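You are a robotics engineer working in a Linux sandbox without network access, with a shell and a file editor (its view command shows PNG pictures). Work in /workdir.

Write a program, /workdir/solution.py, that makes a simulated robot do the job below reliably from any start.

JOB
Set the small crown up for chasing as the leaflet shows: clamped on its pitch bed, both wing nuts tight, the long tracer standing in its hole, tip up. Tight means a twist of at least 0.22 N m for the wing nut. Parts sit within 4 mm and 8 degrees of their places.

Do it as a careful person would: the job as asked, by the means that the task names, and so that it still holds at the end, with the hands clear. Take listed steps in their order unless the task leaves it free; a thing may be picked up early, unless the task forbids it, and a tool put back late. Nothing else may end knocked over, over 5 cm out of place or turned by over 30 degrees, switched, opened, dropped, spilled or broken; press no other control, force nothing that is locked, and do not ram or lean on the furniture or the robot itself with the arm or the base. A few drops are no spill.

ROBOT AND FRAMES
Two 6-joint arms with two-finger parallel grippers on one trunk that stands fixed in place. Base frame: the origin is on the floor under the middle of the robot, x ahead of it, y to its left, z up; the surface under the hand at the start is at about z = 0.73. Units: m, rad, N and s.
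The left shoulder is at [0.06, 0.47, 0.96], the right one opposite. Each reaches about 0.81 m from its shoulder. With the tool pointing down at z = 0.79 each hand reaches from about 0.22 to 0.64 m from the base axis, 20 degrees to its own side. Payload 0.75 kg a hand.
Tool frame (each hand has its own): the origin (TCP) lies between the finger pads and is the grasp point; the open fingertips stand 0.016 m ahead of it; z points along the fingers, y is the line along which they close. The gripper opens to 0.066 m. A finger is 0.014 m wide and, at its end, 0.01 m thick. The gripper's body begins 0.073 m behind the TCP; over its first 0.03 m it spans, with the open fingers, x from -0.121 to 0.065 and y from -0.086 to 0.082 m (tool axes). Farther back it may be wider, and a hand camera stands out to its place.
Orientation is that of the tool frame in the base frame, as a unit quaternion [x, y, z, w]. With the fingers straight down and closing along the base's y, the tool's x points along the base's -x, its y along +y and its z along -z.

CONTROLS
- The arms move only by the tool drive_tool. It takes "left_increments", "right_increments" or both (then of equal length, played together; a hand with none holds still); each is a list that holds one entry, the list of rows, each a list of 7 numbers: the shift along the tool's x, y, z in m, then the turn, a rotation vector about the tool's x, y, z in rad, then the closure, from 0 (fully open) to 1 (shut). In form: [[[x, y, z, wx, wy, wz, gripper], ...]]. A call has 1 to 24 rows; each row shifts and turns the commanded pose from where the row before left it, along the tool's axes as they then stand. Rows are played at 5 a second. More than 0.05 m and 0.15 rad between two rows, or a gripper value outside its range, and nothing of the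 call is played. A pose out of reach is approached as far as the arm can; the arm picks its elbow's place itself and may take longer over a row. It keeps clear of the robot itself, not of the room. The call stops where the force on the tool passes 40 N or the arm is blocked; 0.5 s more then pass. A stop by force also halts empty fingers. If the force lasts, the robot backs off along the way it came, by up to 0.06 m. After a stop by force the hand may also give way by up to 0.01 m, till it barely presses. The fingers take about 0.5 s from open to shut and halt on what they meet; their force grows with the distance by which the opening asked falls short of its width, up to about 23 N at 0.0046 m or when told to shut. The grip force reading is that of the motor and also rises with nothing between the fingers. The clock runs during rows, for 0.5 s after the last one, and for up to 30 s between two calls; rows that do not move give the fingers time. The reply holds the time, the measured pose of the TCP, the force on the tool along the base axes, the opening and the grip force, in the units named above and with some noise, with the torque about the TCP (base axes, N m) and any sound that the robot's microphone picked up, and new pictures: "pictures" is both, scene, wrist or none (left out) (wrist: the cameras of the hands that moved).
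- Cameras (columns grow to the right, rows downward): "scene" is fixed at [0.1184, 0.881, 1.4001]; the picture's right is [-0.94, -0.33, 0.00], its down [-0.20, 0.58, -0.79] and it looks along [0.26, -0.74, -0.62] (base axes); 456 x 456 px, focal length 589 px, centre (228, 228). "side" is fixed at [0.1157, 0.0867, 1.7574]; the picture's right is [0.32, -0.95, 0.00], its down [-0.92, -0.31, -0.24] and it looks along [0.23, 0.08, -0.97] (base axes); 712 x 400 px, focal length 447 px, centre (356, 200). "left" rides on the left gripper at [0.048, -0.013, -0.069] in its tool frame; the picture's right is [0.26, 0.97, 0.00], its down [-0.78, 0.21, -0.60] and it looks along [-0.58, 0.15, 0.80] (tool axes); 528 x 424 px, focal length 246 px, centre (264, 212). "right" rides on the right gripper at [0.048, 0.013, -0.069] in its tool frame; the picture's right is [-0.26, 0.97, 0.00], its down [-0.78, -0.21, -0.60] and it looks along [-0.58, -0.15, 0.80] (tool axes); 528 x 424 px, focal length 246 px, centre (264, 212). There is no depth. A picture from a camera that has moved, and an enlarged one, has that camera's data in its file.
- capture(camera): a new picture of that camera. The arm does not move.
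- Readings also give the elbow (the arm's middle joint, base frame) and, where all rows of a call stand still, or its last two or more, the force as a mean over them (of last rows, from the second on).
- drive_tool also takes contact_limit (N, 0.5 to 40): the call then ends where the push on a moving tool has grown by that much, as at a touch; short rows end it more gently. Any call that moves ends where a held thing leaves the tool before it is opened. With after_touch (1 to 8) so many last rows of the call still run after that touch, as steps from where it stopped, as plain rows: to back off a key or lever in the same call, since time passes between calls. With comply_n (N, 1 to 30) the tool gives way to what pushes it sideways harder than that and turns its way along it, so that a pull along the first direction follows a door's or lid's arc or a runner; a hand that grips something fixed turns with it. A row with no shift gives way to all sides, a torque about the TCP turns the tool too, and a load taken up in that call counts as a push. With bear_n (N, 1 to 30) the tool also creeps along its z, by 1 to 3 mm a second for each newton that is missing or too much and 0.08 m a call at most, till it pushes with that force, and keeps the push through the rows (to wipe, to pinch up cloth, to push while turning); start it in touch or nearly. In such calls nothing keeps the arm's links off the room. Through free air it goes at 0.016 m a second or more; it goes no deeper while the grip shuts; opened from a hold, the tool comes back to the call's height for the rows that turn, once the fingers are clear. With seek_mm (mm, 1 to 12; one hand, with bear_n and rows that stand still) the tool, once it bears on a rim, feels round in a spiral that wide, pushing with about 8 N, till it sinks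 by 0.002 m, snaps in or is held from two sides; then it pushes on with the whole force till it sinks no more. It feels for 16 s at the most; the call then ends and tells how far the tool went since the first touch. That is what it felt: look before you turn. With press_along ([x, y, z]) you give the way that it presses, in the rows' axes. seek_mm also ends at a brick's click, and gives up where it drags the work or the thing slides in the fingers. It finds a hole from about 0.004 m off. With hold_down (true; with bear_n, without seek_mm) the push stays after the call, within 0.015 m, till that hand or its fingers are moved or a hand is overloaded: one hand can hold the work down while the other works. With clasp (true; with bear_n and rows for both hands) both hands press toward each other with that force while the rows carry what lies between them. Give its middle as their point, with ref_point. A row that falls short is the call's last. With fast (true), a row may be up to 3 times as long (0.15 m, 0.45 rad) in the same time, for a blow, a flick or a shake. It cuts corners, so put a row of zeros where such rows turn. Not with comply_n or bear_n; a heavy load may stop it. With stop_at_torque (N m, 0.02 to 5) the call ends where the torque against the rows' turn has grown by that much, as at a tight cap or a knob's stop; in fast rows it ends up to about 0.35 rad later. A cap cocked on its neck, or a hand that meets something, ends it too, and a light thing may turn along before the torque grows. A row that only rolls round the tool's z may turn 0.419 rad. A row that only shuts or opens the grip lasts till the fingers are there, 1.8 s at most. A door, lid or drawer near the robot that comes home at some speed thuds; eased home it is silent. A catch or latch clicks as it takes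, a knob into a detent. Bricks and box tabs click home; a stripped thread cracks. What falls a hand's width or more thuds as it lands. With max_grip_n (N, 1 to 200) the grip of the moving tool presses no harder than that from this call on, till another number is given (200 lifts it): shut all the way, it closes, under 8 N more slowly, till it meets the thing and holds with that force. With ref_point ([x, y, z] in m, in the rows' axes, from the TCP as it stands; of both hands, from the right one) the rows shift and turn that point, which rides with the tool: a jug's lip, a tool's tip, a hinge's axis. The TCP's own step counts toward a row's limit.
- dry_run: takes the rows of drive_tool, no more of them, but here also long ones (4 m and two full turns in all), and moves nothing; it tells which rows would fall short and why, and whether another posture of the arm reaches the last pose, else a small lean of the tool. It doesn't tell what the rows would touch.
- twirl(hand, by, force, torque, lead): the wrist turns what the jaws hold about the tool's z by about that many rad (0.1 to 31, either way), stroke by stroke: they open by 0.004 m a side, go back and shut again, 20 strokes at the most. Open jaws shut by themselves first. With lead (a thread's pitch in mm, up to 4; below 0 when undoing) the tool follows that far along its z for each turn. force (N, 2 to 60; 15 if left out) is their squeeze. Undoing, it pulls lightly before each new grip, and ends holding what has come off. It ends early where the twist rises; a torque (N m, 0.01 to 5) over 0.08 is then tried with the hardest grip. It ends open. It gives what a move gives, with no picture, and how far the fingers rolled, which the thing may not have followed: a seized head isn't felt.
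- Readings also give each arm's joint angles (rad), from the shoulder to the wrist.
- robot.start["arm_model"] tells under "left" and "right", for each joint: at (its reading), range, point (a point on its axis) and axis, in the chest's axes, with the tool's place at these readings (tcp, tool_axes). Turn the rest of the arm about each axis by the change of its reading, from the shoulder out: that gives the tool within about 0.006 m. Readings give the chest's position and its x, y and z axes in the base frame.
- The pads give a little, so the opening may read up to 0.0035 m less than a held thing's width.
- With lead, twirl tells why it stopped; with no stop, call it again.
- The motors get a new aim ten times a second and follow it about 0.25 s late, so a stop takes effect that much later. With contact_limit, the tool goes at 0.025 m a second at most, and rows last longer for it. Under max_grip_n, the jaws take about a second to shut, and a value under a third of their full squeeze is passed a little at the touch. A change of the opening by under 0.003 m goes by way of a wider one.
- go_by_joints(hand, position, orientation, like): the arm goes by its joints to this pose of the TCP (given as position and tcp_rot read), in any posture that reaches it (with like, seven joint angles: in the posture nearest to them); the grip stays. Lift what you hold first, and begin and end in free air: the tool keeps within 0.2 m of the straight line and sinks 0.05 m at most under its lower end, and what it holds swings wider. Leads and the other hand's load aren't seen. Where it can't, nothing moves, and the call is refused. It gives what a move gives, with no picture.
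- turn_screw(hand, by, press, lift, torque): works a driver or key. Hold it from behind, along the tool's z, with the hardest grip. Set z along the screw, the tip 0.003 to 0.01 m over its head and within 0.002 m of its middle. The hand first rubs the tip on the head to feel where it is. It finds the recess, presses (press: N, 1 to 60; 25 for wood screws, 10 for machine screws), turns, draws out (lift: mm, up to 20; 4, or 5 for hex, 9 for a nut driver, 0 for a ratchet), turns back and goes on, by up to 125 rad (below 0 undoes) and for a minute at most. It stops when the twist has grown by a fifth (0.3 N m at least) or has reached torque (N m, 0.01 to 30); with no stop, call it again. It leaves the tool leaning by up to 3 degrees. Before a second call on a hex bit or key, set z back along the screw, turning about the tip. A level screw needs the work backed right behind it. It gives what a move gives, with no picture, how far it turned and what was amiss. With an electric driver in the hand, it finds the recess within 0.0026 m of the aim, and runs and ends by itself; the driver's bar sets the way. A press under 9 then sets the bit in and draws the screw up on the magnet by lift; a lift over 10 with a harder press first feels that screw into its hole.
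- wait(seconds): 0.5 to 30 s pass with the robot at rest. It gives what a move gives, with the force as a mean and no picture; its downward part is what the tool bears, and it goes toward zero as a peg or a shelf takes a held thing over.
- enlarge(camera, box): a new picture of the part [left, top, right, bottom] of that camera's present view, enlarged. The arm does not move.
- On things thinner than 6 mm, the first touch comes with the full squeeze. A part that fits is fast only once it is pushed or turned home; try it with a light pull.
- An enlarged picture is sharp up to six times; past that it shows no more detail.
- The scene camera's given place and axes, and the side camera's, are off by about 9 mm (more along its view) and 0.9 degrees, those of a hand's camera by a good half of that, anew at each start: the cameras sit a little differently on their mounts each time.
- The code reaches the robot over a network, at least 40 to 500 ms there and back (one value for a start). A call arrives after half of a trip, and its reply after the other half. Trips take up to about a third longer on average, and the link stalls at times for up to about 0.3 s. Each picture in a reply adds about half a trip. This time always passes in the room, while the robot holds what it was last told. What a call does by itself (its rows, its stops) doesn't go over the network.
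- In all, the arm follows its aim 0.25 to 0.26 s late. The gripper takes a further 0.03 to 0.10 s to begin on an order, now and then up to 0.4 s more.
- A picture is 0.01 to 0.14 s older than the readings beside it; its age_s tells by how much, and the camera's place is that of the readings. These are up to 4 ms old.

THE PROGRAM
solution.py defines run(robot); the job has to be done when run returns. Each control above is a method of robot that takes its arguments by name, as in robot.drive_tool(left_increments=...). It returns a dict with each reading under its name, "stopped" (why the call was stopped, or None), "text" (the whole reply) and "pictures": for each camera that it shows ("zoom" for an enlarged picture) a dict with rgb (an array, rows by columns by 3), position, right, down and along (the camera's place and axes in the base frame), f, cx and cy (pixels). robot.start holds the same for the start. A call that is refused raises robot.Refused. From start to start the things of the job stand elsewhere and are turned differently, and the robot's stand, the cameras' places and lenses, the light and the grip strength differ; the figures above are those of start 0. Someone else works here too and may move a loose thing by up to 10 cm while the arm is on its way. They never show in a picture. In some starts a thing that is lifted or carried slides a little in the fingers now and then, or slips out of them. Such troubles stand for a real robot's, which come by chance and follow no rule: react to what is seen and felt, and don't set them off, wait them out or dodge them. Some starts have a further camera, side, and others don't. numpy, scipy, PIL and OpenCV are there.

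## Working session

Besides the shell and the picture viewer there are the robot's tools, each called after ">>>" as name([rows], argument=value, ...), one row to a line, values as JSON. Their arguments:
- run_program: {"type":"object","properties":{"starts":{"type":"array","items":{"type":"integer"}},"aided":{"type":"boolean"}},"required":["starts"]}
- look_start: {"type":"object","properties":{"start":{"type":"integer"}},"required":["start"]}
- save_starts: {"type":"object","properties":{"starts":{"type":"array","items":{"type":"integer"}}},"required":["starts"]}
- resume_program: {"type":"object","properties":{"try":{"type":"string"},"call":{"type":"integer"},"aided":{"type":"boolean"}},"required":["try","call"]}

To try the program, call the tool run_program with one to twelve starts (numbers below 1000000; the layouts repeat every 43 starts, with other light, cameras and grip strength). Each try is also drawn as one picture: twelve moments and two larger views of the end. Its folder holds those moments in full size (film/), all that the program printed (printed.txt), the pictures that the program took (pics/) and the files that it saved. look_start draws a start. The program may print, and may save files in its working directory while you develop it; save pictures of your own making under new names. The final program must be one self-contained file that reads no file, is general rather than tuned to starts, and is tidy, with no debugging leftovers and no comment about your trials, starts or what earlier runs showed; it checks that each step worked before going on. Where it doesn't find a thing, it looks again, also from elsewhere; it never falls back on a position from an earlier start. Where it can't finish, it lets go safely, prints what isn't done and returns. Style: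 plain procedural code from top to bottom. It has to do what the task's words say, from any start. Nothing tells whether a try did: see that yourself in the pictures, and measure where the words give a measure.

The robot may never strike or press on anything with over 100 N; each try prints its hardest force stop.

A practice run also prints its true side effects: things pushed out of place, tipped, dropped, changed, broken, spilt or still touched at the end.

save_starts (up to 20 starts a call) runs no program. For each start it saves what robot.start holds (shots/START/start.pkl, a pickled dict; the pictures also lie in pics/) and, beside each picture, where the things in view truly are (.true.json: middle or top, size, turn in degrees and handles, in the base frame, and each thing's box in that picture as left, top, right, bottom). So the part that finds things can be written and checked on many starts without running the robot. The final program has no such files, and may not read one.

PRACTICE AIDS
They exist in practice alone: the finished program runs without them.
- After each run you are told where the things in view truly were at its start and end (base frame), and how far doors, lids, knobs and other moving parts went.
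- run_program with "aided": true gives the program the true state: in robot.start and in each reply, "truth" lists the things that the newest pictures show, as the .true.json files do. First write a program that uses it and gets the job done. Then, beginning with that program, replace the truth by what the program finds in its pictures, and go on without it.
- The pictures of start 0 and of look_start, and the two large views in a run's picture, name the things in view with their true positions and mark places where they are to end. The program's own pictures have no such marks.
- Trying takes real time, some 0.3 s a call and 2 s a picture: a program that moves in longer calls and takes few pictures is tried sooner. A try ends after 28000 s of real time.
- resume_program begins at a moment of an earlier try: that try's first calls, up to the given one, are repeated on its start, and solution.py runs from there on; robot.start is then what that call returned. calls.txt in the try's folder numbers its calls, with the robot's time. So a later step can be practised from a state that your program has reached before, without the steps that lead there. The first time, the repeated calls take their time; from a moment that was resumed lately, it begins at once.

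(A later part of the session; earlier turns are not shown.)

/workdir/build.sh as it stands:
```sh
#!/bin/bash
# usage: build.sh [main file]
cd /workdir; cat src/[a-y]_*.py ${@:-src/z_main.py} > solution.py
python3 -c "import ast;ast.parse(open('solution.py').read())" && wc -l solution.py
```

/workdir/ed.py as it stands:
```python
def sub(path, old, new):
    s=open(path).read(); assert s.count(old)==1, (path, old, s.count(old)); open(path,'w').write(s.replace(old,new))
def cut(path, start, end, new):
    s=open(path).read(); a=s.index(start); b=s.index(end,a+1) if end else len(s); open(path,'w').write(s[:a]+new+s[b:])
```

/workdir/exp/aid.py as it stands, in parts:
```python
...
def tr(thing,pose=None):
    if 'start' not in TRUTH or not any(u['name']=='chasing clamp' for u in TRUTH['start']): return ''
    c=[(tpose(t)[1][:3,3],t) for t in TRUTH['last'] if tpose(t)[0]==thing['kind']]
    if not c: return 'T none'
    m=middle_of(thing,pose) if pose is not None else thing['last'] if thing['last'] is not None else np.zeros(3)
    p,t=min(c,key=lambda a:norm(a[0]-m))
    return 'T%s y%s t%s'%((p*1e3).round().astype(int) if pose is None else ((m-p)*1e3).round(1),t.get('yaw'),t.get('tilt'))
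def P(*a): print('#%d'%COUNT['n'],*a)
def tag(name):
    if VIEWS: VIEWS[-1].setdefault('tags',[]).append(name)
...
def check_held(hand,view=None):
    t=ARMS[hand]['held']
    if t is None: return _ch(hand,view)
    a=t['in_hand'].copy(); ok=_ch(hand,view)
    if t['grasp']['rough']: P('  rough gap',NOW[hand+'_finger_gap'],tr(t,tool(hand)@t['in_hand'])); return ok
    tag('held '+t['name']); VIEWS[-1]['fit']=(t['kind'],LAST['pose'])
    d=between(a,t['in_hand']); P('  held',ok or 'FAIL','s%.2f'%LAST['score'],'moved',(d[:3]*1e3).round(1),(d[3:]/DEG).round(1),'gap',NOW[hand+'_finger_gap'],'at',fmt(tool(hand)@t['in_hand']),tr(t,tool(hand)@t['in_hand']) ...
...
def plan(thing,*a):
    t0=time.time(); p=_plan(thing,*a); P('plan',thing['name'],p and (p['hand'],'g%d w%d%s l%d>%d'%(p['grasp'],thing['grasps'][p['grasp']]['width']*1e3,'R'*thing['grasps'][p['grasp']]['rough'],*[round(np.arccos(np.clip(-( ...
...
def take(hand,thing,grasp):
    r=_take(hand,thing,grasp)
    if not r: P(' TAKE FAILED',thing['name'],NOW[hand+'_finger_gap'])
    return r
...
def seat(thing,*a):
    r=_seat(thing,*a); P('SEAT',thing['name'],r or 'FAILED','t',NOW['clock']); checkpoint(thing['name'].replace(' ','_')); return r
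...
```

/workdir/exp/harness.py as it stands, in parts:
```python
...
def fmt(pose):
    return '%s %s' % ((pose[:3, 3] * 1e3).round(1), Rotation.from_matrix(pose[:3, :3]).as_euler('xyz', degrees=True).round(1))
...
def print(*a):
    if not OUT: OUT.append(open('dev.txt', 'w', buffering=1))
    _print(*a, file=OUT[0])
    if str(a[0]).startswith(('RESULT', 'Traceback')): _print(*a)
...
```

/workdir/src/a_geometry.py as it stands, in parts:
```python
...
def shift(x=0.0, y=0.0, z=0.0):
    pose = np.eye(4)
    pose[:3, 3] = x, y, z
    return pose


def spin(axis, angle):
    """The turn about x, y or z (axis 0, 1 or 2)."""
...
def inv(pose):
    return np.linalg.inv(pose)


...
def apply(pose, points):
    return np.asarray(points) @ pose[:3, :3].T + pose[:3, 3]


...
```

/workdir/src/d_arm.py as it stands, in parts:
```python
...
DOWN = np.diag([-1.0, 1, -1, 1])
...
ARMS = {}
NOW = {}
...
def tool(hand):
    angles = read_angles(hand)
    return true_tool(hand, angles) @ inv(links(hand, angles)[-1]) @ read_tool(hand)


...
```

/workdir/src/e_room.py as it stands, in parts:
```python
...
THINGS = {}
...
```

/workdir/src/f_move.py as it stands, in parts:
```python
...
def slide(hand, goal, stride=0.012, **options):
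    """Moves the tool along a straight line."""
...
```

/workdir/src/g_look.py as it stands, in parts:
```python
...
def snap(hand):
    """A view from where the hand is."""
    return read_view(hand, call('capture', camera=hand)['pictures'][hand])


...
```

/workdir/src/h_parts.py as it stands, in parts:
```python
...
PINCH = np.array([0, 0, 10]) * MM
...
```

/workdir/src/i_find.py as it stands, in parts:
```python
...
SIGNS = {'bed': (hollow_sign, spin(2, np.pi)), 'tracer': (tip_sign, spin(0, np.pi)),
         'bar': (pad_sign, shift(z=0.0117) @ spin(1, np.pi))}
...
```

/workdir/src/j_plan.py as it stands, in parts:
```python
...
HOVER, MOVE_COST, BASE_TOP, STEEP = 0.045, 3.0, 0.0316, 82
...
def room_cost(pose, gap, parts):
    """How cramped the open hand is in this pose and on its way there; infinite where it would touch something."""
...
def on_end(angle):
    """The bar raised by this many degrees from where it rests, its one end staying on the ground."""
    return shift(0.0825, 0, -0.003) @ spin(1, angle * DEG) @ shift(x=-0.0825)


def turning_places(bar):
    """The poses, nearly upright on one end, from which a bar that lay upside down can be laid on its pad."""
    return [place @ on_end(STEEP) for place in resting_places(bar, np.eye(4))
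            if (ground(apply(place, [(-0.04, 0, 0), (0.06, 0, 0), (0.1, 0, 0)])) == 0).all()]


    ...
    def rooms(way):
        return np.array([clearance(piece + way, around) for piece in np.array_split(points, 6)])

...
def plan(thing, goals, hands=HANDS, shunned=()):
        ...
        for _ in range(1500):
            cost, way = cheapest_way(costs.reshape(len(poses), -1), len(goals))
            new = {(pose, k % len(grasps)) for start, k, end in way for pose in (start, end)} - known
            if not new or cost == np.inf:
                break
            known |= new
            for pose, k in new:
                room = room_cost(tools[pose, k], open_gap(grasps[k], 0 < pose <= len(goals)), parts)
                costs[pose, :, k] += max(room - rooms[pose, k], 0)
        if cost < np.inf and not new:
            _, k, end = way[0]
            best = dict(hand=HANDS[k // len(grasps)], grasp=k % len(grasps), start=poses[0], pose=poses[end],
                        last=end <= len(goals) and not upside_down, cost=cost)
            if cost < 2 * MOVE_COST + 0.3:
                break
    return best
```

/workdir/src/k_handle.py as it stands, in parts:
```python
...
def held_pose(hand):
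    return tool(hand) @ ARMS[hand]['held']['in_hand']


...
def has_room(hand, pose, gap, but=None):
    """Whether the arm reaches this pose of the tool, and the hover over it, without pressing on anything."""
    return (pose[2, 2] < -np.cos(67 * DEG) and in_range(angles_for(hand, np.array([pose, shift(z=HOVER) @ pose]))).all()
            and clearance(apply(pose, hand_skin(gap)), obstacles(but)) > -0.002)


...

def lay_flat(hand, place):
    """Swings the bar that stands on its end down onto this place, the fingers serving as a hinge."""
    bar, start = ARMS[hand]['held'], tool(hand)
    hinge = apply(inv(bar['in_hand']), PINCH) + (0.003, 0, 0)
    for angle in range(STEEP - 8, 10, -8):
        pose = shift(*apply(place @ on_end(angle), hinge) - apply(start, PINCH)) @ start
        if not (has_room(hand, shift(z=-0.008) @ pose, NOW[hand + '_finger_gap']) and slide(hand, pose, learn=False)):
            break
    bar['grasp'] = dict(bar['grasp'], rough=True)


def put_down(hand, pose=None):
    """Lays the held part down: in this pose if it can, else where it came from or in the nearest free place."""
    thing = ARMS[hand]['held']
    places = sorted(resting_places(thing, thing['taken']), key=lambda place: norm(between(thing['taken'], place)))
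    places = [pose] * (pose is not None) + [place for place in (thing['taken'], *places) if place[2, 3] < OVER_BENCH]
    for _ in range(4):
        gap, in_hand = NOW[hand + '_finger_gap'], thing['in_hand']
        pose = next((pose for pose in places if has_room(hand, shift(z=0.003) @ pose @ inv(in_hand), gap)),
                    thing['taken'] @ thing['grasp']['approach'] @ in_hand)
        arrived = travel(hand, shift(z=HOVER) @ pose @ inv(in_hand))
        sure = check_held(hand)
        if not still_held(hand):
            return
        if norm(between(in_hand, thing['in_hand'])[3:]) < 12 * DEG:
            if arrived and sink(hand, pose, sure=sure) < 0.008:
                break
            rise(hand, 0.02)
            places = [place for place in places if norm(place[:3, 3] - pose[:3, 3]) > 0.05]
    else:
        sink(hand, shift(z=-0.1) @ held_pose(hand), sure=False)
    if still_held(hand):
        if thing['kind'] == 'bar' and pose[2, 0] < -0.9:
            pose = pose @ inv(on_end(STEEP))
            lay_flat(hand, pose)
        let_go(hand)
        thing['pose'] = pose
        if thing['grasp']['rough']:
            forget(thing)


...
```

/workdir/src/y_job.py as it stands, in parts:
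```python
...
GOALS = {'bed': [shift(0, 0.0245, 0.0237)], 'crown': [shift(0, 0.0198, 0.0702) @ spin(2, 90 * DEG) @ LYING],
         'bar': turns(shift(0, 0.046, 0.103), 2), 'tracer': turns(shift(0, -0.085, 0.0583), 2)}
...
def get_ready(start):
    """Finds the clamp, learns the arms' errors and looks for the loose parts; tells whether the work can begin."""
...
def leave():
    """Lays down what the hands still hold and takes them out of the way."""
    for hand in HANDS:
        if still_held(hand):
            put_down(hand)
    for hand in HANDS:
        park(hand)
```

```bash
cd /workdir; cat src/l_nuts.py src/y_job.py src/z_main.py; echo ------; cat exp/harness.py exp/aid.py exp/full.py; echo -----; cat exp/second.py rep.sh an80.py
```

```text
# ---------------------------------------------------------------- turning the wing nuts

# The fingers stand as a loose cage on both sides of the wings, and the wrist sweeps these round half a turn a stroke.
CAGE, AJAR, WIDE, STROKE_END, CAGE_POINT = 0.023, 0.033, 0.056, 2.9, (0, 0, 0.011)
OVER_NUT, NUT_STARTED, NUT_HOME, TIGHT = 0.035, 0.1225, 0.1146, 0.36


def twist(hand):
    """The torque against a clockwise turn of the wrist, its own friction included."""
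    return -np.array(NOW[hand + '_torque']) @ read_tool(hand)[:3, 2]


def wrist_angle(hand):
    return SIDE[hand] * read_angles(hand)[5]


def turning_pose(hand, nut_pose):
    """The pose, as upright as the arm allows and square to the wings, from which a stroke begins; None if too far."""
    place = nut_pose[:3, 3]
    for lean in np.arange(0, 23, 2) * DEG:
        tips = max(place[2] + 0.008, 0.1225 + 0.006 * np.sin(lean))
        pose = shift(*place[:2], tips + 0.005) @ spin(2, heading(hand, place)) @ spin(1, -lean) @ DOWN
        pose = pose @ shift(z=-CAGE_POINT[2])
        angles = angles_for(hand, pose)
        if in_range(angles) and angles[2] > 0.62 and in_range(angles_for(hand, pose @ shift(z=-OVER_NUT))):
            wings, angle = nut_pose[:3, 0] @ pose[:3, :2], SIDE[hand] * angles[5]
            return pose @ spin(2, (angle + np.arctan2(wings[1], wings[0]) + 2.6) % np.pi - 2.6 - angle)
    return None


def see_nut(hand, nut, stud):
    """Finds the nut's height and the way of its wings; tells whether it is still upright on its stud."""
    view = snap(hand)
    starts = [shift(*stud, nut['pose'][2, 3]) @ spin(2, angle * DEG) for angle in range(0, 180, 15)]
    fits = match(view, nut, starts, spread_of(np.eye(4), (1, 1, 1.5), (1.5, 1.5, 10)), (16, 8, 4, 3))
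    score, pose = fits[0]
    if score > 0.8 * nut['sure'] and norm(pose[:2, 3] - stud) < 0.003:
        nut['pose'] = shift(*stud, pose[2, 3]) @ spin(2, np.arctan2(pose[1, 0], pose[0, 0]))
    return score > 0.8 * nut['sure'] and norm(pose[:2, 3] - stud) < 0.003


def stroke(hand, nut):
    """Sinks over the wings, sweeps them round and rises again; returns the twist that they resisted with."""
    pose = turning_pose(hand, nut['pose'])
    ARMS[hand]['grip'] = grip_for(AJAR)
    roll(hand, SIDE[hand] * angles_for(hand, pose)[5])
    slide(hand, shift(z=0.01) @ pose, 0.008, rest=1)
    lower(hand, pose, CAGE_POINT)
    ARMS[hand]['grip'] = grip_for(CAGE)
    relax(hand)
    if tool(hand)[2, 3] > pose[2, 3] + 0.004:
        lower(hand, pose, CAGE_POINT)
    roll(hand, wrist_angle(hand) + 0.35)
    free = twist(hand)
    roll(hand, STROKE_END, 0.17 if nut['pose'][2, 3] > NUT_HOME + 0.0012 else 0.09, stop_at_torque=0.18)
    resisted = twist(hand) - free
    for _ in range(8):
        if resisted < TIGHT and wrist_angle(hand) < STROKE_END - 0.1:
            play(hand, [ARMS[hand]['aim'] @ spin(2, 0.08)], rest=1)
            resisted = max(resisted, twist(hand) - free)
    if resisted > 0.15:
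        roll(hand, wrist_angle(hand) - 0.15)
    ARMS[hand]['grip'] = grip_for(AJAR)
    rise(hand, 0.024)
    ARMS[hand]['grip'] = grip_for(WIDE)
    roll(hand, max(wrist_angle(hand) - 3.9, -2.6))
    return resisted


def tighten(hand, nut, stud):
    """Turns the nut down its stud till it is tight; tells whether it is."""
    park(OTHER[hand])
    ARMS[hand]['grip'] = grip_for(WIDE)
    pose = turning_pose(hand, nut['pose'])
    if pose is None or not travel(hand, pose @ shift(z=-OVER_NUT)):
        return False
    resisted = 0.0
    for _ in range(25):
        if not see_nut(hand, nut, stud) or turning_pose(hand, nut['pose']) is None:
            break
        if resisted >= TIGHT:
            return abs(nut['pose'][2, 3] - NUT_HOME) < 0.0025
        resisted = stroke(hand, nut)
    return False


def retighten(hand, nut, stud):
    """Tightens the nut, with a look at the clamp after each try that fails; tells whether it is tight."""
    for _ in range(3):
        if tighten(hand, nut, stud):
            return True
        check_clamp(hand)
    return False


def fasten(stud):
    """Puts a loose nut on this stud and tightens it; returns the hand, the nut and the stud, or None."""
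    goals = turns(shift(*stud, NUT_STARTED), 24)
    hands = [hand for hand in HANDS if turning_pose(hand, shift(*stud, NUT_HOME)) is not None]
    loose = [thing for thing in THINGS.values() if thing['kind'] == 'nut' and not thing['seated']]
    if not hands:
        return None
    find(loose)
    nut = min(loose, key=lambda nut: np.inf if nut['pose'] is None else norm(nut['pose'][:2, 3] - stud))
    for _ in range(4):
        hand = seat(nut, goals, hands)
        if hand is None:
            return None
        if retighten(hand, nut, stud):
            return hand, nut, stud
        if nut['pose'][2, 3] < NUT_STARTED - 0.002:
            return None
        nut['seated'] = False
    return None


# ---------------------------------------------------------------- the job

GOALS = {'bed': [shift(0, 0.0245, 0.0237)], 'crown': [shift(0, 0.0198, 0.0702) @ spin(2, 90 * DEG) @ LYING],
         'bar': turns(shift(0, 0.046, 0.103), 2), 'tracer': turns(shift(0, -0.085, 0.0583), 2)}
STEPS = ['bed in the pocket', 'crown on the bed', 'bar over the studs', 'first wing nut tight',
         'second wing nut tight', 'both wing nuts tried again', 'tracer in its hole']


def get_ready(start):
    """Finds the clamp, learns the arms' errors and looks for the loose parts; tells whether the work can begin."""
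    set_up_arms(start)
    PLACES['bench'] = np.eye(4)
    THINGS.clear()
    for name in ('bed', 'crown', 'bar', 'nut', 'other nut', 'tracer'):
        new_thing(name, name.split()[-1])
    if not find_base(start) or not all(calibrate(hand) for hand in HANDS):
        print('The clamp was not seen well enough.')
        return False
    find(list(THINGS.values()))
    return True


def do_steps(to_do):
    """Takes the leaflet's steps in their order, and strikes each off the list once it has been checked."""
    for name in ('bed', 'crown', 'bar'):
        if seat(THINGS[name], GOALS[name]) is None:
            return
        to_do.pop(0)
    fastened = []
    for stud in np.array(STUDS[::-1]) * MM:
        fastened.append(fasten(stud))
        if fastened[-1] is None:
            return
        to_do.pop(0)
    if not retighten(*fastened[0]):
        return
    to_do.pop(0)
    if seat(THINGS['tracer'], GOALS['tracer']):
        to_do.pop(0)


def leave():
    """Lays down what the hands still hold and takes them out of the way."""
    for hand in HANDS:
        if still_held(hand):
            put_down(hand)
    for hand in HANDS:
        park(hand)


def run(robot):
    ROBOT['robot'] = robot
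    to_do = list(STEPS)
    try:
        if get_ready(robot.start):
            do_steps(to_do)
    except robot.Refused as refusal:
        print(f'A call was refused: {refusal}')
    try:
        leave()
    except robot.Refused as refusal:
        to_do.append(f'hands clear ({refusal})')
    print(f'Not done: {", ".join(to_do)}.' if to_do else 'The crown is set up for chasing.')
------


# ================= dev harness
import pickle, time, os, traceback, warnings
warnings.simplefilter('ignore')
np.set_printoptions(precision=2, suppress=True, linewidth=200)
LOG = []; COUNT = {'n': 0}; VIEWS = []; TRUTH = {}
_call = call
def call(control, **a):
    r = _call(control, **a); COUNT['n'] += 1
    LOG.append((control, a, {k: v for k, v in r.items() if k != 'pictures'}))
    if r.get('stopped'): print('  [%d %s] STOP' % (COUNT['n'], control), r['stopped'])
    if r.get('truth'): TRUTH['last'] = r['truth']
    return r
_read_view = read_view
def read_view(hand, picture):
    v = _read_view(hand, picture)
    VIEWS.append(dict(new=1, hand=hand, n=COUNT['n'], rgb=picture['rgb'], f=picture['f'], cx=picture['cx'], cy=picture['cy'], shot=v['shot'], gap=NOW[hand + '_finger_gap'], errors=ARMS[hand]['errors'].copy(), foot=ARMS[hand]['foot'].copy(), board=v['board'], mount=ARMS[hand]['mount'],
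        things={k: (None if t['pose'] is None else t['pose'].copy()) for k, t in THINGS.items()}, truth=TRUTH.get('last'),
        held=None if ARMS[hand]['held'] is None else (ARMS[hand]['held']['name'], ARMS[hand]['held']['in_hand'].copy())))
    return v
def checkpoint(name):
    pickle.dump((ARMS, THINGS, {k: v for k, v in NOW.items() if k != 'pictures'}, COUNT['n'], TRUTH), open(f'ck_{name}.pkl', 'wb'))
    print('CK', name, 'call', COUNT['n'])
def restore(path):
    a, t, n, COUNT['n'], tr = pickle.load(open('/workdir/runs/' + path, 'rb'))
    ARMS.update(a); THINGS.update(t); NOW.update(n); TRUTH.update(tr)
def fmt(pose):
    return '%s %s' % ((pose[:3, 3] * 1e3).round(1), Rotation.from_matrix(pose[:3, :3]).as_euler('xyz', degrees=True).round(1))
def show(hand, tag=''):
    print(tag, '#%d t%.0f' % (COUNT['n'], NOW['clock']), fmt(tool(hand) @ inv(DOWN)), 'F', NOW[hand + '_force'], 'T', NOW[hand + '_torque'], 'gap', NOW[hand + '_finger_gap'], NOW[hand + '_gripper_force'])
_print = print; OUT = []
def print(*a):
    if not OUT: OUT.append(open('dev.txt', 'w', buffering=1))
    _print(*a, file=OUT[0])
    if str(a[0]).startswith(('RESULT', 'Traceback')): _print(*a)
def run(robot):
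    ROBOT['robot'] = robot
    if robot.start.get('truth'): TRUTH['start'] = TRUTH['last'] = robot.start['truth']
    try:
        main(robot)
    except Exception:
        print(traceback.format_exc())
    for v in VIEWS: v['rgb'] = cv2.imencode('.png', v['rgb'])[1]
    pickle.dump((LOG, VIEWS), open('log.pkl', 'wb'))
def tpose(t):
    c=[u for u in TRUTH['start'] if u['name']=='chasing clamp'][0]['centre']
    A=PLACES['bench']@shift(*(np.array(t['centre'])-[c[0],c[1],.745])); y=t.get('yaw',0)*DEG
    k={'pitch bed':'bed','clamp bar':'bar','wing nut':'nut','long tracer':'tracer','small pitch-filled crown':'crown'}.get(t['name'])
    return k,A
def tr(thing,pose=None):
    if 'start' not in TRUTH or not any(u['name']=='chasing clamp' for u in TRUTH['start']): return ''
    c=[(tpose(t)[1][:3,3],t) for t in TRUTH['last'] if tpose(t)[0]==thing['kind']]
    if not c: return 'T none'
    m=middle_of(thing,pose) if pose is not None else thing['last'] if thing['last'] is not None else np.zeros(3)
    p,t=min(c,key=lambda a:norm(a[0]-m))
    return 'T%s y%s t%s'%((p*1e3).round().astype(int) if pose is None else ((m-p)*1e3).round(1),t.get('yaw'),t.get('tilt'))
def P(*a): print('#%d'%COUNT['n'],*a)
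def tag(name):
    if VIEWS: VIEWS[-1].setdefault('tags',[]).append(name)
LAST={}
_match=match
def match(view,thing,*a):
    r=_match(view,thing,*a); LAST['score']=r[0][0] if r else 0; LAST['pose']=r[0][1] if r else None; return r
_refit=refit
def refit(*a):
    r=_refit(*a); LAST['score'],LAST['pose']=r[1:]; return r
_study=study
def study(hand,view,thing,place):
    r=_study(hand,view,thing,place); tag('study '+thing['name']); VIEWS[-1]['fit']=(thing['kind'],LAST['pose'])
    P(' study',thing['name'],'s%.2f'%LAST['score'],'NONE %s'%(place*1e3).round() if r is None else fmt(r),tr(thing,r)); return r
_confirm=confirm
def confirm(hand,view,thing,*o):
    a=thing['pose']; r=_confirm(hand,view,thing,*o); tag('confirm '+thing['name']); VIEWS[-1]['fit']=(thing['kind'],LAST['pose']); d=between(a,LAST['pose'])
    P(' confirm',thing['name'],r or 'FAIL','s%.2f'%LAST['score'],'moved',(d[:3]*1e3).round(1),(d[3:]/DEG).round(1),tr(thing,thing['pose'])); return r
_ch=check_held
def check_held(hand,view=None):
    t=ARMS[hand]['held']
    if t is None: return _ch(hand,view)
    a=t['in_hand'].copy(); ok=_ch(hand,view)
    if t['grasp']['rough']: P('  rough gap',NOW[hand+'_finger_gap'],tr(t,tool(hand)@t['in_hand'])); return ok
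    tag('held '+t['name']); VIEWS[-1]['fit']=(t['kind'],LAST['pose'])
    d=between(a,t['in_hand']); P('  held',ok or 'FAIL','s%.2f'%LAST['score'],'moved',(d[:3]*1e3).round(1),(d[3:]/DEG).round(1),'gap',NOW[hand+'_finger_gap'],'at',fmt(tool(hand)@t['in_hand']),tr(t,tool(hand)@t['in_hand'])); return ok
_sh=still_held
def still_held(hand):
    t=ARMS[hand]['held']; r=_sh(hand)
    if t is not None and not r: P('  LOST',t['name'],(t['last']*1e3).round())
    return r
_sb=sight_base
def sight_base(hand,view):
    c=view['camera'].copy(); ok=_sb(hand,view)
    if ARMS[hand]['held'] is not None: P('  sight',hand,ok,(between(c,view['camera'])*1e3).round(1))
    return ok
_lo=lower
def lower(hand,goal,point,*a,**k):
    n=COUNT['n']; m=_lo(hand,goal,point,*a,**k)
    if LAST.get('quiet'): LAST['low']='%d %s'%(COUNT['n']-n,((apply(tool(hand),point)-apply(goal,point))*1e3).round(1)); return m
    P('  lower',COUNT['n']-n,((apply(tool(hand),point)-apply(goal,point))*1e3).round(1),(between(goal,tool(hand))[3:]/DEG).round(1),'F',NOW[hand+'_force']); return m
_plan=plan
def plan(thing,*a):
    t0=time.time(); p=_plan(thing,*a); P('plan',thing['name'],p and (p['hand'],'g%d w%d%s l%d>%d'%(p['grasp'],thing['grasps'][p['grasp']]['width']*1e3,'R'*thing['grasps'][p['grasp']]['rough'],*[round(np.arccos(np.clip(-(Q@thing['grasps'][p['grasp']]['tool'])[2,2],-1,1))/DEG) for Q in (thing['pose'],p['pose'])]),fmt(p['pose']),bool(p['last']),round(float(p['cost']),1)),'%.1fs'%(time.time()-t0)); return p
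_take=take
def take(hand,thing,grasp):
    r=_take(hand,thing,grasp)
    if not r: P(' TAKE FAILED',thing['name'],NOW[hand+'_finger_gap'])
    return r
_travel=travel
def travel(hand,goal,**k):
    n=COUNT['n']; r=_travel(hand,goal,**k)
    if not r: P(' TRAVEL FAILED',hand,fmt(goal@inv(DOWN)),angles_for(hand,goal),'no route' if n==COUNT['n'] else NOW['text'][-200:] if not NOW['stopped'] else '')
    return r
_put_down=put_down
def put_down(hand,pose=None):
    P(' put_down','BACK' if pose is None else ''); return _put_down(hand,pose)
_seat=seat
def seat(thing,*a):
    r=_seat(thing,*a); P('SEAT',thing['name'],r or 'FAILED','t',NOW['clock']); checkpoint(thing['name'].replace(' ','_')); return r
_stroke=stroke
def stroke(hand,nut):
    LAST['quiet']=1; LAST['z']=[]; r=_stroke(hand,nut); LAST['quiet']=0; LAST['stroke']='stroke %s tips %s tw %.2f'%(LAST.get('low'),np.array(LAST['z']).round().astype(int),r); return r
_roll=roll
def roll(hand,*a,**k):
    r=_roll(hand,*a,**k); LAST.setdefault('z',[]).append(apply(tool(hand),(0,0,.016))[2]*1e3); return r
_cc=check_clamp
def check_clamp(hand):
    b=PLACES['bench'].copy(); r=_cc(hand); tag('clamp'); VIEWS[-1]['fit']=None; P(' check_clamp',r and 'MOVED '+fmt(b@inv(PLACES['bench'])),[(t['centre'],t['yaw']) for t in TRUTH.get('last',[]) if t['name']=='chasing clamp']); return r
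_see_nut=see_nut
def see_nut(hand,nut,stud):
    r=_see_nut(hand,nut,stud); tag('see '+nut['name']); VIEWS[-1]['fit']=('nut',LAST['pose'])
    P('  ',LAST.pop('stroke',''),'see',r or 'FAIL','s%.2f'%LAST['score'],fmt(LAST['pose']),tr(nut,nut['pose'])); return r
_tighten=tighten
def tighten(hand,nut,stud):
    r=_tighten(hand,nut,stud); P('TIGHTEN',nut['name'],r or 'FAILED','t',NOW['clock']); checkpoint('tight_'+nut['name'].replace(' ','_')); return r
_wiggle=wiggle
def wiggle(hand):
    z=tool(hand)[2,3]; _wiggle(hand); P('   wiggle sank %.1f'%((z-tool(hand)[2,3])*1e3),NOW[hand+'_force'])
_drag=drag
def drag(thing):
    w=way_out(thing); m=middle_of(thing,thing['pose']); r=_drag(thing); P(' DRAG',thing['name'],r,(m*1e3).round(),None if w is None else (w*1e3).round()); return r
def main(robot):
    to_do = list(STEPS)
    ok = get_ready(robot.start); checkpoint('ready')
    if ok: do_steps(to_do)
    leave()
    print('RESULT', to_do or 'OK', 'calls', COUNT['n'], 't', NOW['clock'])
-----
_c2=confirm
def confirm(hand,view,thing,*o):
    r=_c2(hand,view,thing,*o)
    if o:
        LAST['k']=LAST.get('k',0)+1
        if LAST['k']%4 and r: P('   at',[is_at(thing,thing['pose'],g) for g in o[0]].count(True)); forget(thing); return False
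        LAST['k']=0 if r else LAST['k']
    return r
def main(robot):
    to_do = list(STEPS)
    ok = get_ready(robot.start)
    if ok: do_steps(to_do)
    leave()
    print('RESULT', to_do or 'OK', 'calls', COUNT['n'], 't', NOW['clock'])
#!/bin/bash
# rep.sh NNN: unusual lines of each try of this run
cd /workdir; for r in runs/$1_*; do echo == $r $(tail -1 $r/dev.txt | cut -c1-100); grep -E "FAIL|LOST|BACK|MOVED|DRAG|None|NONE|force|blocked|Error" $r/dev.txt | cut -c1-${3:-170} | head -${2:-10}; done; python3 an66.py $(cd runs; ls $1_*/log.pkl | xargs -n1 dirname) | grep -v " 1 go_by"
from an19 import *
rng=np.random.default_rng(1)
for s in map(int,sys.argv[1:]):
    c=fake(s); t=THINGS['bar']
    for n in ('bed','crown'): THINGS[n].update(pose=GOALS[n][0],seated=True)
    P=resting_places(t,UPSIDE_DOWN); P=[p for p in P if p[2,3]<.02 and p[1,3]<.05]; t['pose']=P[rng.integers(len(P))]@spin(2,.2)
    if s==26: t['pose']=shift(.178,-.017,.0117)@spin(2,-46*DEG)@UPSIDE_DOWN
    txt='%d %s %s'%(s,c[:2],(t['pose'][:2,3]*1e3).round()); t0=time.time()
    for k in range(6):
        p=plan(t,GOALS['bar'])
        if p is None: txt+=' NONE'; break
        G=t['grasps'][p['grasp']]
        lean=lambda P:round(np.arccos(np.clip(-P[2,2],-1,1))/DEG)
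        txt+=' | %s%s l%d>%d c%.1f'%(p['hand'][0],'R'*G['rough'],lean(t['pose']@G['approach']),lean(p['pose']@G['tool']),p['cost'])
        t['pose']=p['pose']
        if p['pose'][2,0]<-.9:
            place=p['pose']@inv(on_end(STEEP)); start=p['pose']@G['tool']; hinge=apply(G['tool'],PINCH); t['pose']=None
            ok=[a for a in range(STEEP-8,10,-8) if has_room(p['hand'],shift(*apply(place@on_end(a),hinge)-apply(start,PINCH)-(0,0,.008))@start,.024)]
            t['pose']=place; txt+=' FLIP at %s to %s'%((place[:2,3]*1e3).round(),ok)
        if p['last']: break
    print(txt,'%.0fs'%(time.time()-t0))
```

```bash
cd /workdir; cp -r src src_bak13; cat > e_.py <<'EOF'
from ed import *
sub('src/j_plan.py', '''def turning_places(bar):''', '''def hinged(standing, start, angle):
    """The tool's pose when the bar, held standing on its end in the start pose, has swung down to this angle."""
    hinge = apply(inv(standing) @ start, PINCH) + (0.003, 0, 0)
    return shift(*apply(standing @ inv(on_end(STEEP)) @ on_end(angle), hinge) - apply(start, PINCH)) @ start


def turning_places(bar):''')
sub('src/j_plan.py', '''                costs[pose, :, k] += max(room - rooms[pose, k], 0)
''', '''                if upside_down and 0 < pose <= len(goals):
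                    room += room_cost(hinged(poses[pose], tools[pose, k], 26), grasps[k]['gap'], parts)
                costs[pose, :, k] += max(room - rooms[pose, k], 0)
''')
cut('src/k_handle.py', 'def lay_flat(', 'def put_down(', '''def lay_flat(hand, standing):
    """Swings the bar that stands on its end down onto its pad, the fingers serving as a hinge."""
    bar, start = ARMS[hand]['held'], tool(hand)
    for angle in range(STEEP - 8, 10, -8):
        pose = hinged(standing, standing @ inv(bar['in_hand']), angle) @ bar['in_hand'] @ inv(standing) @ start
        if not (has_room(hand, shift(z=-0.008) @ pose, NOW[hand + '_finger_gap']) and slide(hand, pose, learn=False)):
            break
    bar['grasp'] = dict(bar['grasp'], rough=True)


''')
EOF
cat ed.py; git status 2>/dev/null | head -1
```

```text
def sub(path, old, new):
    s=open(path).read(); assert s.count(old)==1, (path, old, s.count(old)); open(path,'w').write(s.replace(old,new))
def cut(path, start, end, new):
    s=open(path).read(); a=s.index(start); b=s.index(end,a+1) if end else len(s); open(path,'w').write(s[:a]+new+s[b:])
```

```bash
cd /workdir; sed -i "s|        pose = hinged(standing, standing @ inv(bar\['in_hand'\]), angle) @ bar\['in_hand'\] @ inv(standing) @ start|        pose = hinged(standing, start, angle)|" e_.py
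cat >> e_.py <<'EOF'
sub('src/k_handle.py', '''            pose = pose @ inv(on_end(STEEP))
            lay_flat(hand, pose)
''', '''            lay_flat(hand, pose)
            pose = pose @ inv(on_end(STEEP))
''')
EOF
python3 e_.py; ./build.sh; timeout 500 python3 an80.py 26 0 1 2 3 4 5 6 7 8 9 10
```

```text
2072 solution.py
26 [0.367, 0.002] [178. -17.] | lR l32>30 c14.1 | l l45>53 c8.1 FLIP at [ 90. 180.] to [74, 66, 58, 50, 42, 34, 26, 18] | l l0>0 c3.0 7s
0 [0.367, 0.202] [   0. -330.] | r l0>0 c11.6 | r l45>53 c8.1 FLIP at [ -90. -300.] to [74, 66, 58, 50, 42, 34, 26, 18] | r l0>0 c6.1 | l l0>0 c3.1 7s
1 [0.367, 0.102] [  30. -300.] | r l45>53 c8.3 FLIP at [ -90. -300.] to [74, 66, 58, 50, 42, 34, 26] | l l30>30 c5.0 2s
2 [0.367, 0.002] [180. -30.] | r l45>53 c8.1 FLIP at [ -90. -300.] to [74, 66, 58, 50, 42, 34, 26, 18] | r l10>10 c3.9 3s
3 [0.417, 0.052] [-120. -240.] | r l45>53 c8.7 FLIP at [-120. -300.] to [74, 66, 58, 50, 42, 34, 26, 18] | r l0>0 c6.0 | l l0>0 c3.0 4s
4 [0.367, 0.002] [ -90. -330.] | r l45>53 c8.8 FLIP at [ -90. -300.] to [74, 66, 58, 50, 42, 34, 26, 18] | r l10>10 c3.6 2s
5 [0.417, 0.002] [ -30. -300.] | r l45>53 c8.1 FLIP at [-120. -300.] to [74, 66, 58, 50, 42, 34, 26, 18] | r l20>20 c4.6 2s
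6 [0.417, 0.052] [120.  -0.] | l l45>53 c8.2 FLIP at [-120.   60.] to [74, 66, 58, 50, 42, 34, 26, 18] | l l11>0 c9.9 | l l0>0 c3.0 6s
7 [0.367, 0.002] [ -90. -300.] | r l45>53 c8.1 FLIP at [ -90. -300.] to [74, 66, 58, 50, 42, 34, 26] | r l10>10 c3.6 2s
8 [0.417, 0.002] [ -90. -240.] | r l45>53 c8.1 FLIP at [-120. -300.] to [74, 66, 58, 50, 42, 34, 26, 18] | r l20>20 c4.6 2s
9 [0.417, -0.048] [ 180. -150.] | r l45>53 c8.5 FLIP at [-120.  -90.] to [74, 66, 58, 50, 42, 34, 26, 18] | r l0>0 c8.7 | r l10>10 c3.2 5s
10 [0.367, 0.002] [ -90. -180.] | r l45>53 c8.1 FLIP at [ -90. -300.] to [74, 66, 58, 50, 42, 34, 26, 18] | r l10>10 c3.6 2s
```

```bash
cd /workdir; cat > exp/flip.py <<'EOF'
_lf=lay_flat
def lay_flat(hand,standing):
    P(' lay_flat from',fmt(held_pose(hand))); n=COUNT['n']; _lf(hand,standing); v=snap(hand); tag('laid'); P(' laid',COUNT['n']-n,fmt(tool(hand)@inv(DOWN)),NOW[hand+'_force'],NOW[hand+'_finger_gap'],tr(THINGS['bar']))
_ps=pad_sign
def pad_sign(view,pose):
    r=_ps(view,pose); P('  pad_sign %.2f up %.2f'%(r,pose[2,2])); return r
SIGNS['bar']=(pad_sign,SIGNS['bar'][1])
def main(robot):
    ok = get_ready(robot.start)
    bar=THINGS['bar']
    bar['pose']=bar['pose']@shift(z=.0117)@spin(0,np.pi)
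    for k in range(3):
        move=plan(bar,GOALS['bar'])
        if move is None or not take(move['hand'],bar,bar['grasps'][move['grasp']]): break
        check_held(move['hand']); put_down(move['hand'],move['pose'])
        if move['pose'][2,0]<-.9: break
        bar['pose']=move['pose']
    P('=== flipped on purpose')
    r=seat(bar,GOALS['bar'])
    leave()
    print('RESULT', r, 'calls', COUNT['n'], 't', NOW['clock'])
EOF
./build.sh exp/harness.py exp/aid.py exp/flip.py
```

```text
2217 solution.py
```

>>> run_program(starts=[176,177,178,179], aided=true)

```text
start 176: the program ran to its end; ended at 298 s after 137 calls; force stops 0; side effects: none; picture: runs/058_start176/film.png
truly, at the start (base frame, m): pitch bed middle [0.41, 0.304, 0.76], turned -83.0 degrees; small pitch-filled crown middle [0.327, 0.247, 0.78], turned 0.0 degrees; clamp bar middle [0.343, -0.295, 0.752], turned -126.0 degrees; long tracer middle [0.5, -0.283, 0.764], turned -90.0 degrees; wing nut middle [0.481, -0.345, 0.756], turned 71.0 degrees; wing nut middle [0.497, -0.185, 0.756], turned 99.0 degrees; chasing clamp middle [0.367, 0.002, 0.807], turned -90.0 degrees; grey work board middle [0.402, 0.002, 0.747], turned -90.0 degrees
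truly, at the end (base frame, m): pitch bed middle [0.41, 0.304, 0.76], turned -83.0 degrees; small pitch-filled crown middle [0.326, 0.247, 0.78], turned 0.0 degrees; clamp bar middle [0.367, 0.048, 0.852], turned 90.0 degrees; long tracer middle [0.5, -0.283, 0.764], turned -90.0 degrees; wing nut middle [0.481, -0.345, 0.756], turned 71.0 degrees; wing nut middle [0.497, -0.185, 0.756], turned 99.0 degrees; blue name plate middle [0.367, 0.505, 0.766], turned -90.0 degrees; red name plate middle [0.415, 0.505, 0.766], turned -90.0 degrees; yellow name plate middle [0.463, 0.505, 0.766], turned -90.0 degrees; plate block middle [0.415, 0.505, 0.74], turned -90.0 degrees; divider middle [0.615, 0.478, 0.768], turned -90.0 degrees; blue checked cloth middle [0.453, 0.681, 0.747]; divider middle [0.615, 0.522, 0.768], turned -90.0 degrees; slotted block middle [0.615, 0.5, 0.74], turned -90.0 degrees
RESULT left calls 137 t 298.4

start 177: the program ran to its end; ended at 421 s after 223 calls; force stops 0; side effects: none; picture: runs/058_start177/film.png
truly, at the start (base frame, m): pitch bed middle [0.551, 0.228, 0.76], turned -116.0 degrees; small pitch-filled crown middle [0.377, 0.247, 0.78], turned 0.0 degrees; clamp bar middle [0.437, -0.188, 0.761], turned -90.0 degrees; long tracer middle [0.55, -0.283, 0.764], turned -90.0 degrees; wing nut middle [0.472, -0.24, 0.756], turned -99.0 degrees; wing nut middle [0.563, -0.067, 0.756], turned 132.0 degrees; chasing clamp middle [0.417, 0.002, 0.807], turned -90.0 degrees; grey work board middle [0.452, 0.002, 0.747], turned -90.0 degrees
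truly, at the end (base frame, m): pitch bed middle [0.551, 0.228, 0.76], turned -116.0 degrees; small pitch-filled crown middle [0.376, 0.247, 0.78], turned 0.0 degrees; clamp bar middle [0.416, 0.048, 0.852], turned -90.0 degrees; long tracer middle [0.549, -0.283, 0.764], turned -90.0 degrees; wing nut middle [0.472, -0.24, 0.756], turned -99.0 degrees; wing nut middle [0.563, -0.067, 0.756], turned 132.0 degrees; blue name plate middle [0.417, 0.505, 0.766], turned -90.0 degrees; red name plate middle [0.465, 0.505, 0.766], turned -90.0 degrees; plate block middle [0.465, 0.505, 0.74], turned -90.0 degrees; blue checked cloth middle [0.504, 0.681, 0.747]
RESULT right calls 223 t 421.1

start 178: the program ran to its end; ended at 421 s after 247 calls; force stops 0; side effects: none; picture: runs/058_start178/film.png
truly, at the start (base frame, m): pitch bed middle [0.5, 0.349, 0.76], turned -144.0 degrees; small pitch-filled crown middle [0.377, 0.297, 0.78], turned 0.0 degrees; clamp bar middle [0.474, -0.274, 0.752], turned -83.0 degrees; long tracer middle [0.55, -0.233, 0.764], turned -90.0 degrees; wing nut middle [0.472, -0.188, 0.756], turned -98.0 degrees; wing nut middle [0.598, 0.005, 0.756], turned -15.0 degrees; chasing clamp middle [0.417, 0.052, 0.807], turned -90.0 degrees; grey work board middle [0.452, 0.052, 0.747], turned -90.0 degrees; leaflet middle [0.78, 0.02, 0.863], turned -90.0 degrees
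truly, at the end (base frame, m): pitch bed middle [0.5, 0.349, 0.76], turned -144.0 degrees; small pitch-filled crown middle [0.376, 0.297, 0.78], turned 0.0 degrees; clamp bar middle [0.418, 0.097, 0.852], turned -90.0 degrees; long tracer middle [0.55, -0.233, 0.764], turned -90.0 degrees; wing nut middle [0.472, -0.188, 0.756], turned -98.0 degrees; wing nut middle [0.598, 0.005, 0.756], turned -15.0 degrees; yellow name plate middle [0.513, 0.555, 0.766], turned -90.0 degrees; plate block middle [0.465, 0.555, 0.74], turned -90.0 degrees
RESULT left calls 247 t 421.1

start 179: the program ran to its end; ended at 253 s after 111 calls; force stops 0; side effects: none; picture: runs/058_start179/film.png
truly, at the start (base frame, m): pitch bed middle [0.535, 0.314, 0.76], turned -34.0 degrees; small pitch-filled crown middle [0.327, 0.247, 0.78], turned 0.0 degrees; clamp bar middle [0.553, -0.07, 0.752], turned 172.0 degrees; long tracer middle [0.5, -0.283, 0.764], turned -90.0 degrees; wing nut middle [0.369, -0.279, 0.756], turned 92.0 degrees; wing nut middle [0.493, -0.236, 0.756], turned 145.0 degrees; chasing clamp middle [0.367, 0.002, 0.807], turned -90.0 degrees; grey work board middle [0.402, 0.002, 0.747], turned -90.0 degrees; leaflet middle [0.722, 0.012, 0.863], turned -92.0 degrees; blue name plate middle [0.367, 0.505, 0.766], turned -90.0 degrees; red name plate middle [0.415, 0.505, 0.766], turned -90.0 degrees
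truly, at the end (base frame, m): pitch bed middle [0.535, 0.314, 0.76], turned -34.0 degrees; small pitch-filled crown middle [0.326, 0.247, 0.78], turned 0.0 degrees; clamp bar middle [0.367, 0.049, 0.852], turned 90.0 degrees; long tracer middle [0.5, -0.283, 0.764], turned -90.0 degrees; wing nut middle [0.369, -0.279, 0.756], turned 92.0 degrees; wing nut middle [0.493, -0.236, 0.756], turned 145.0 degrees; blue name plate middle [0.367, 0.505, 0.766], turned -90.0 degrees; red name plate middle [0.415, 0.505, 0.766], turned -90.0 degrees; yellow name plate middle [0.463, 0.505, 0.766], turned -90.0 degrees; plate block middle [0.415, 0.505, 0.74], turned -90.0 degrees; divider middle [0.615, 0.478, 0.768], turned -90.0 degrees; blue checked cloth middle [0.453, 0.681, 0.747]; divider middle [0.615, 0.522, 0.768], turned -90.0 degrees; slotted block middle [0.615, 0.5, 0.74], turned -90.0 degrees
RESULT right calls 111 t 252.9
```

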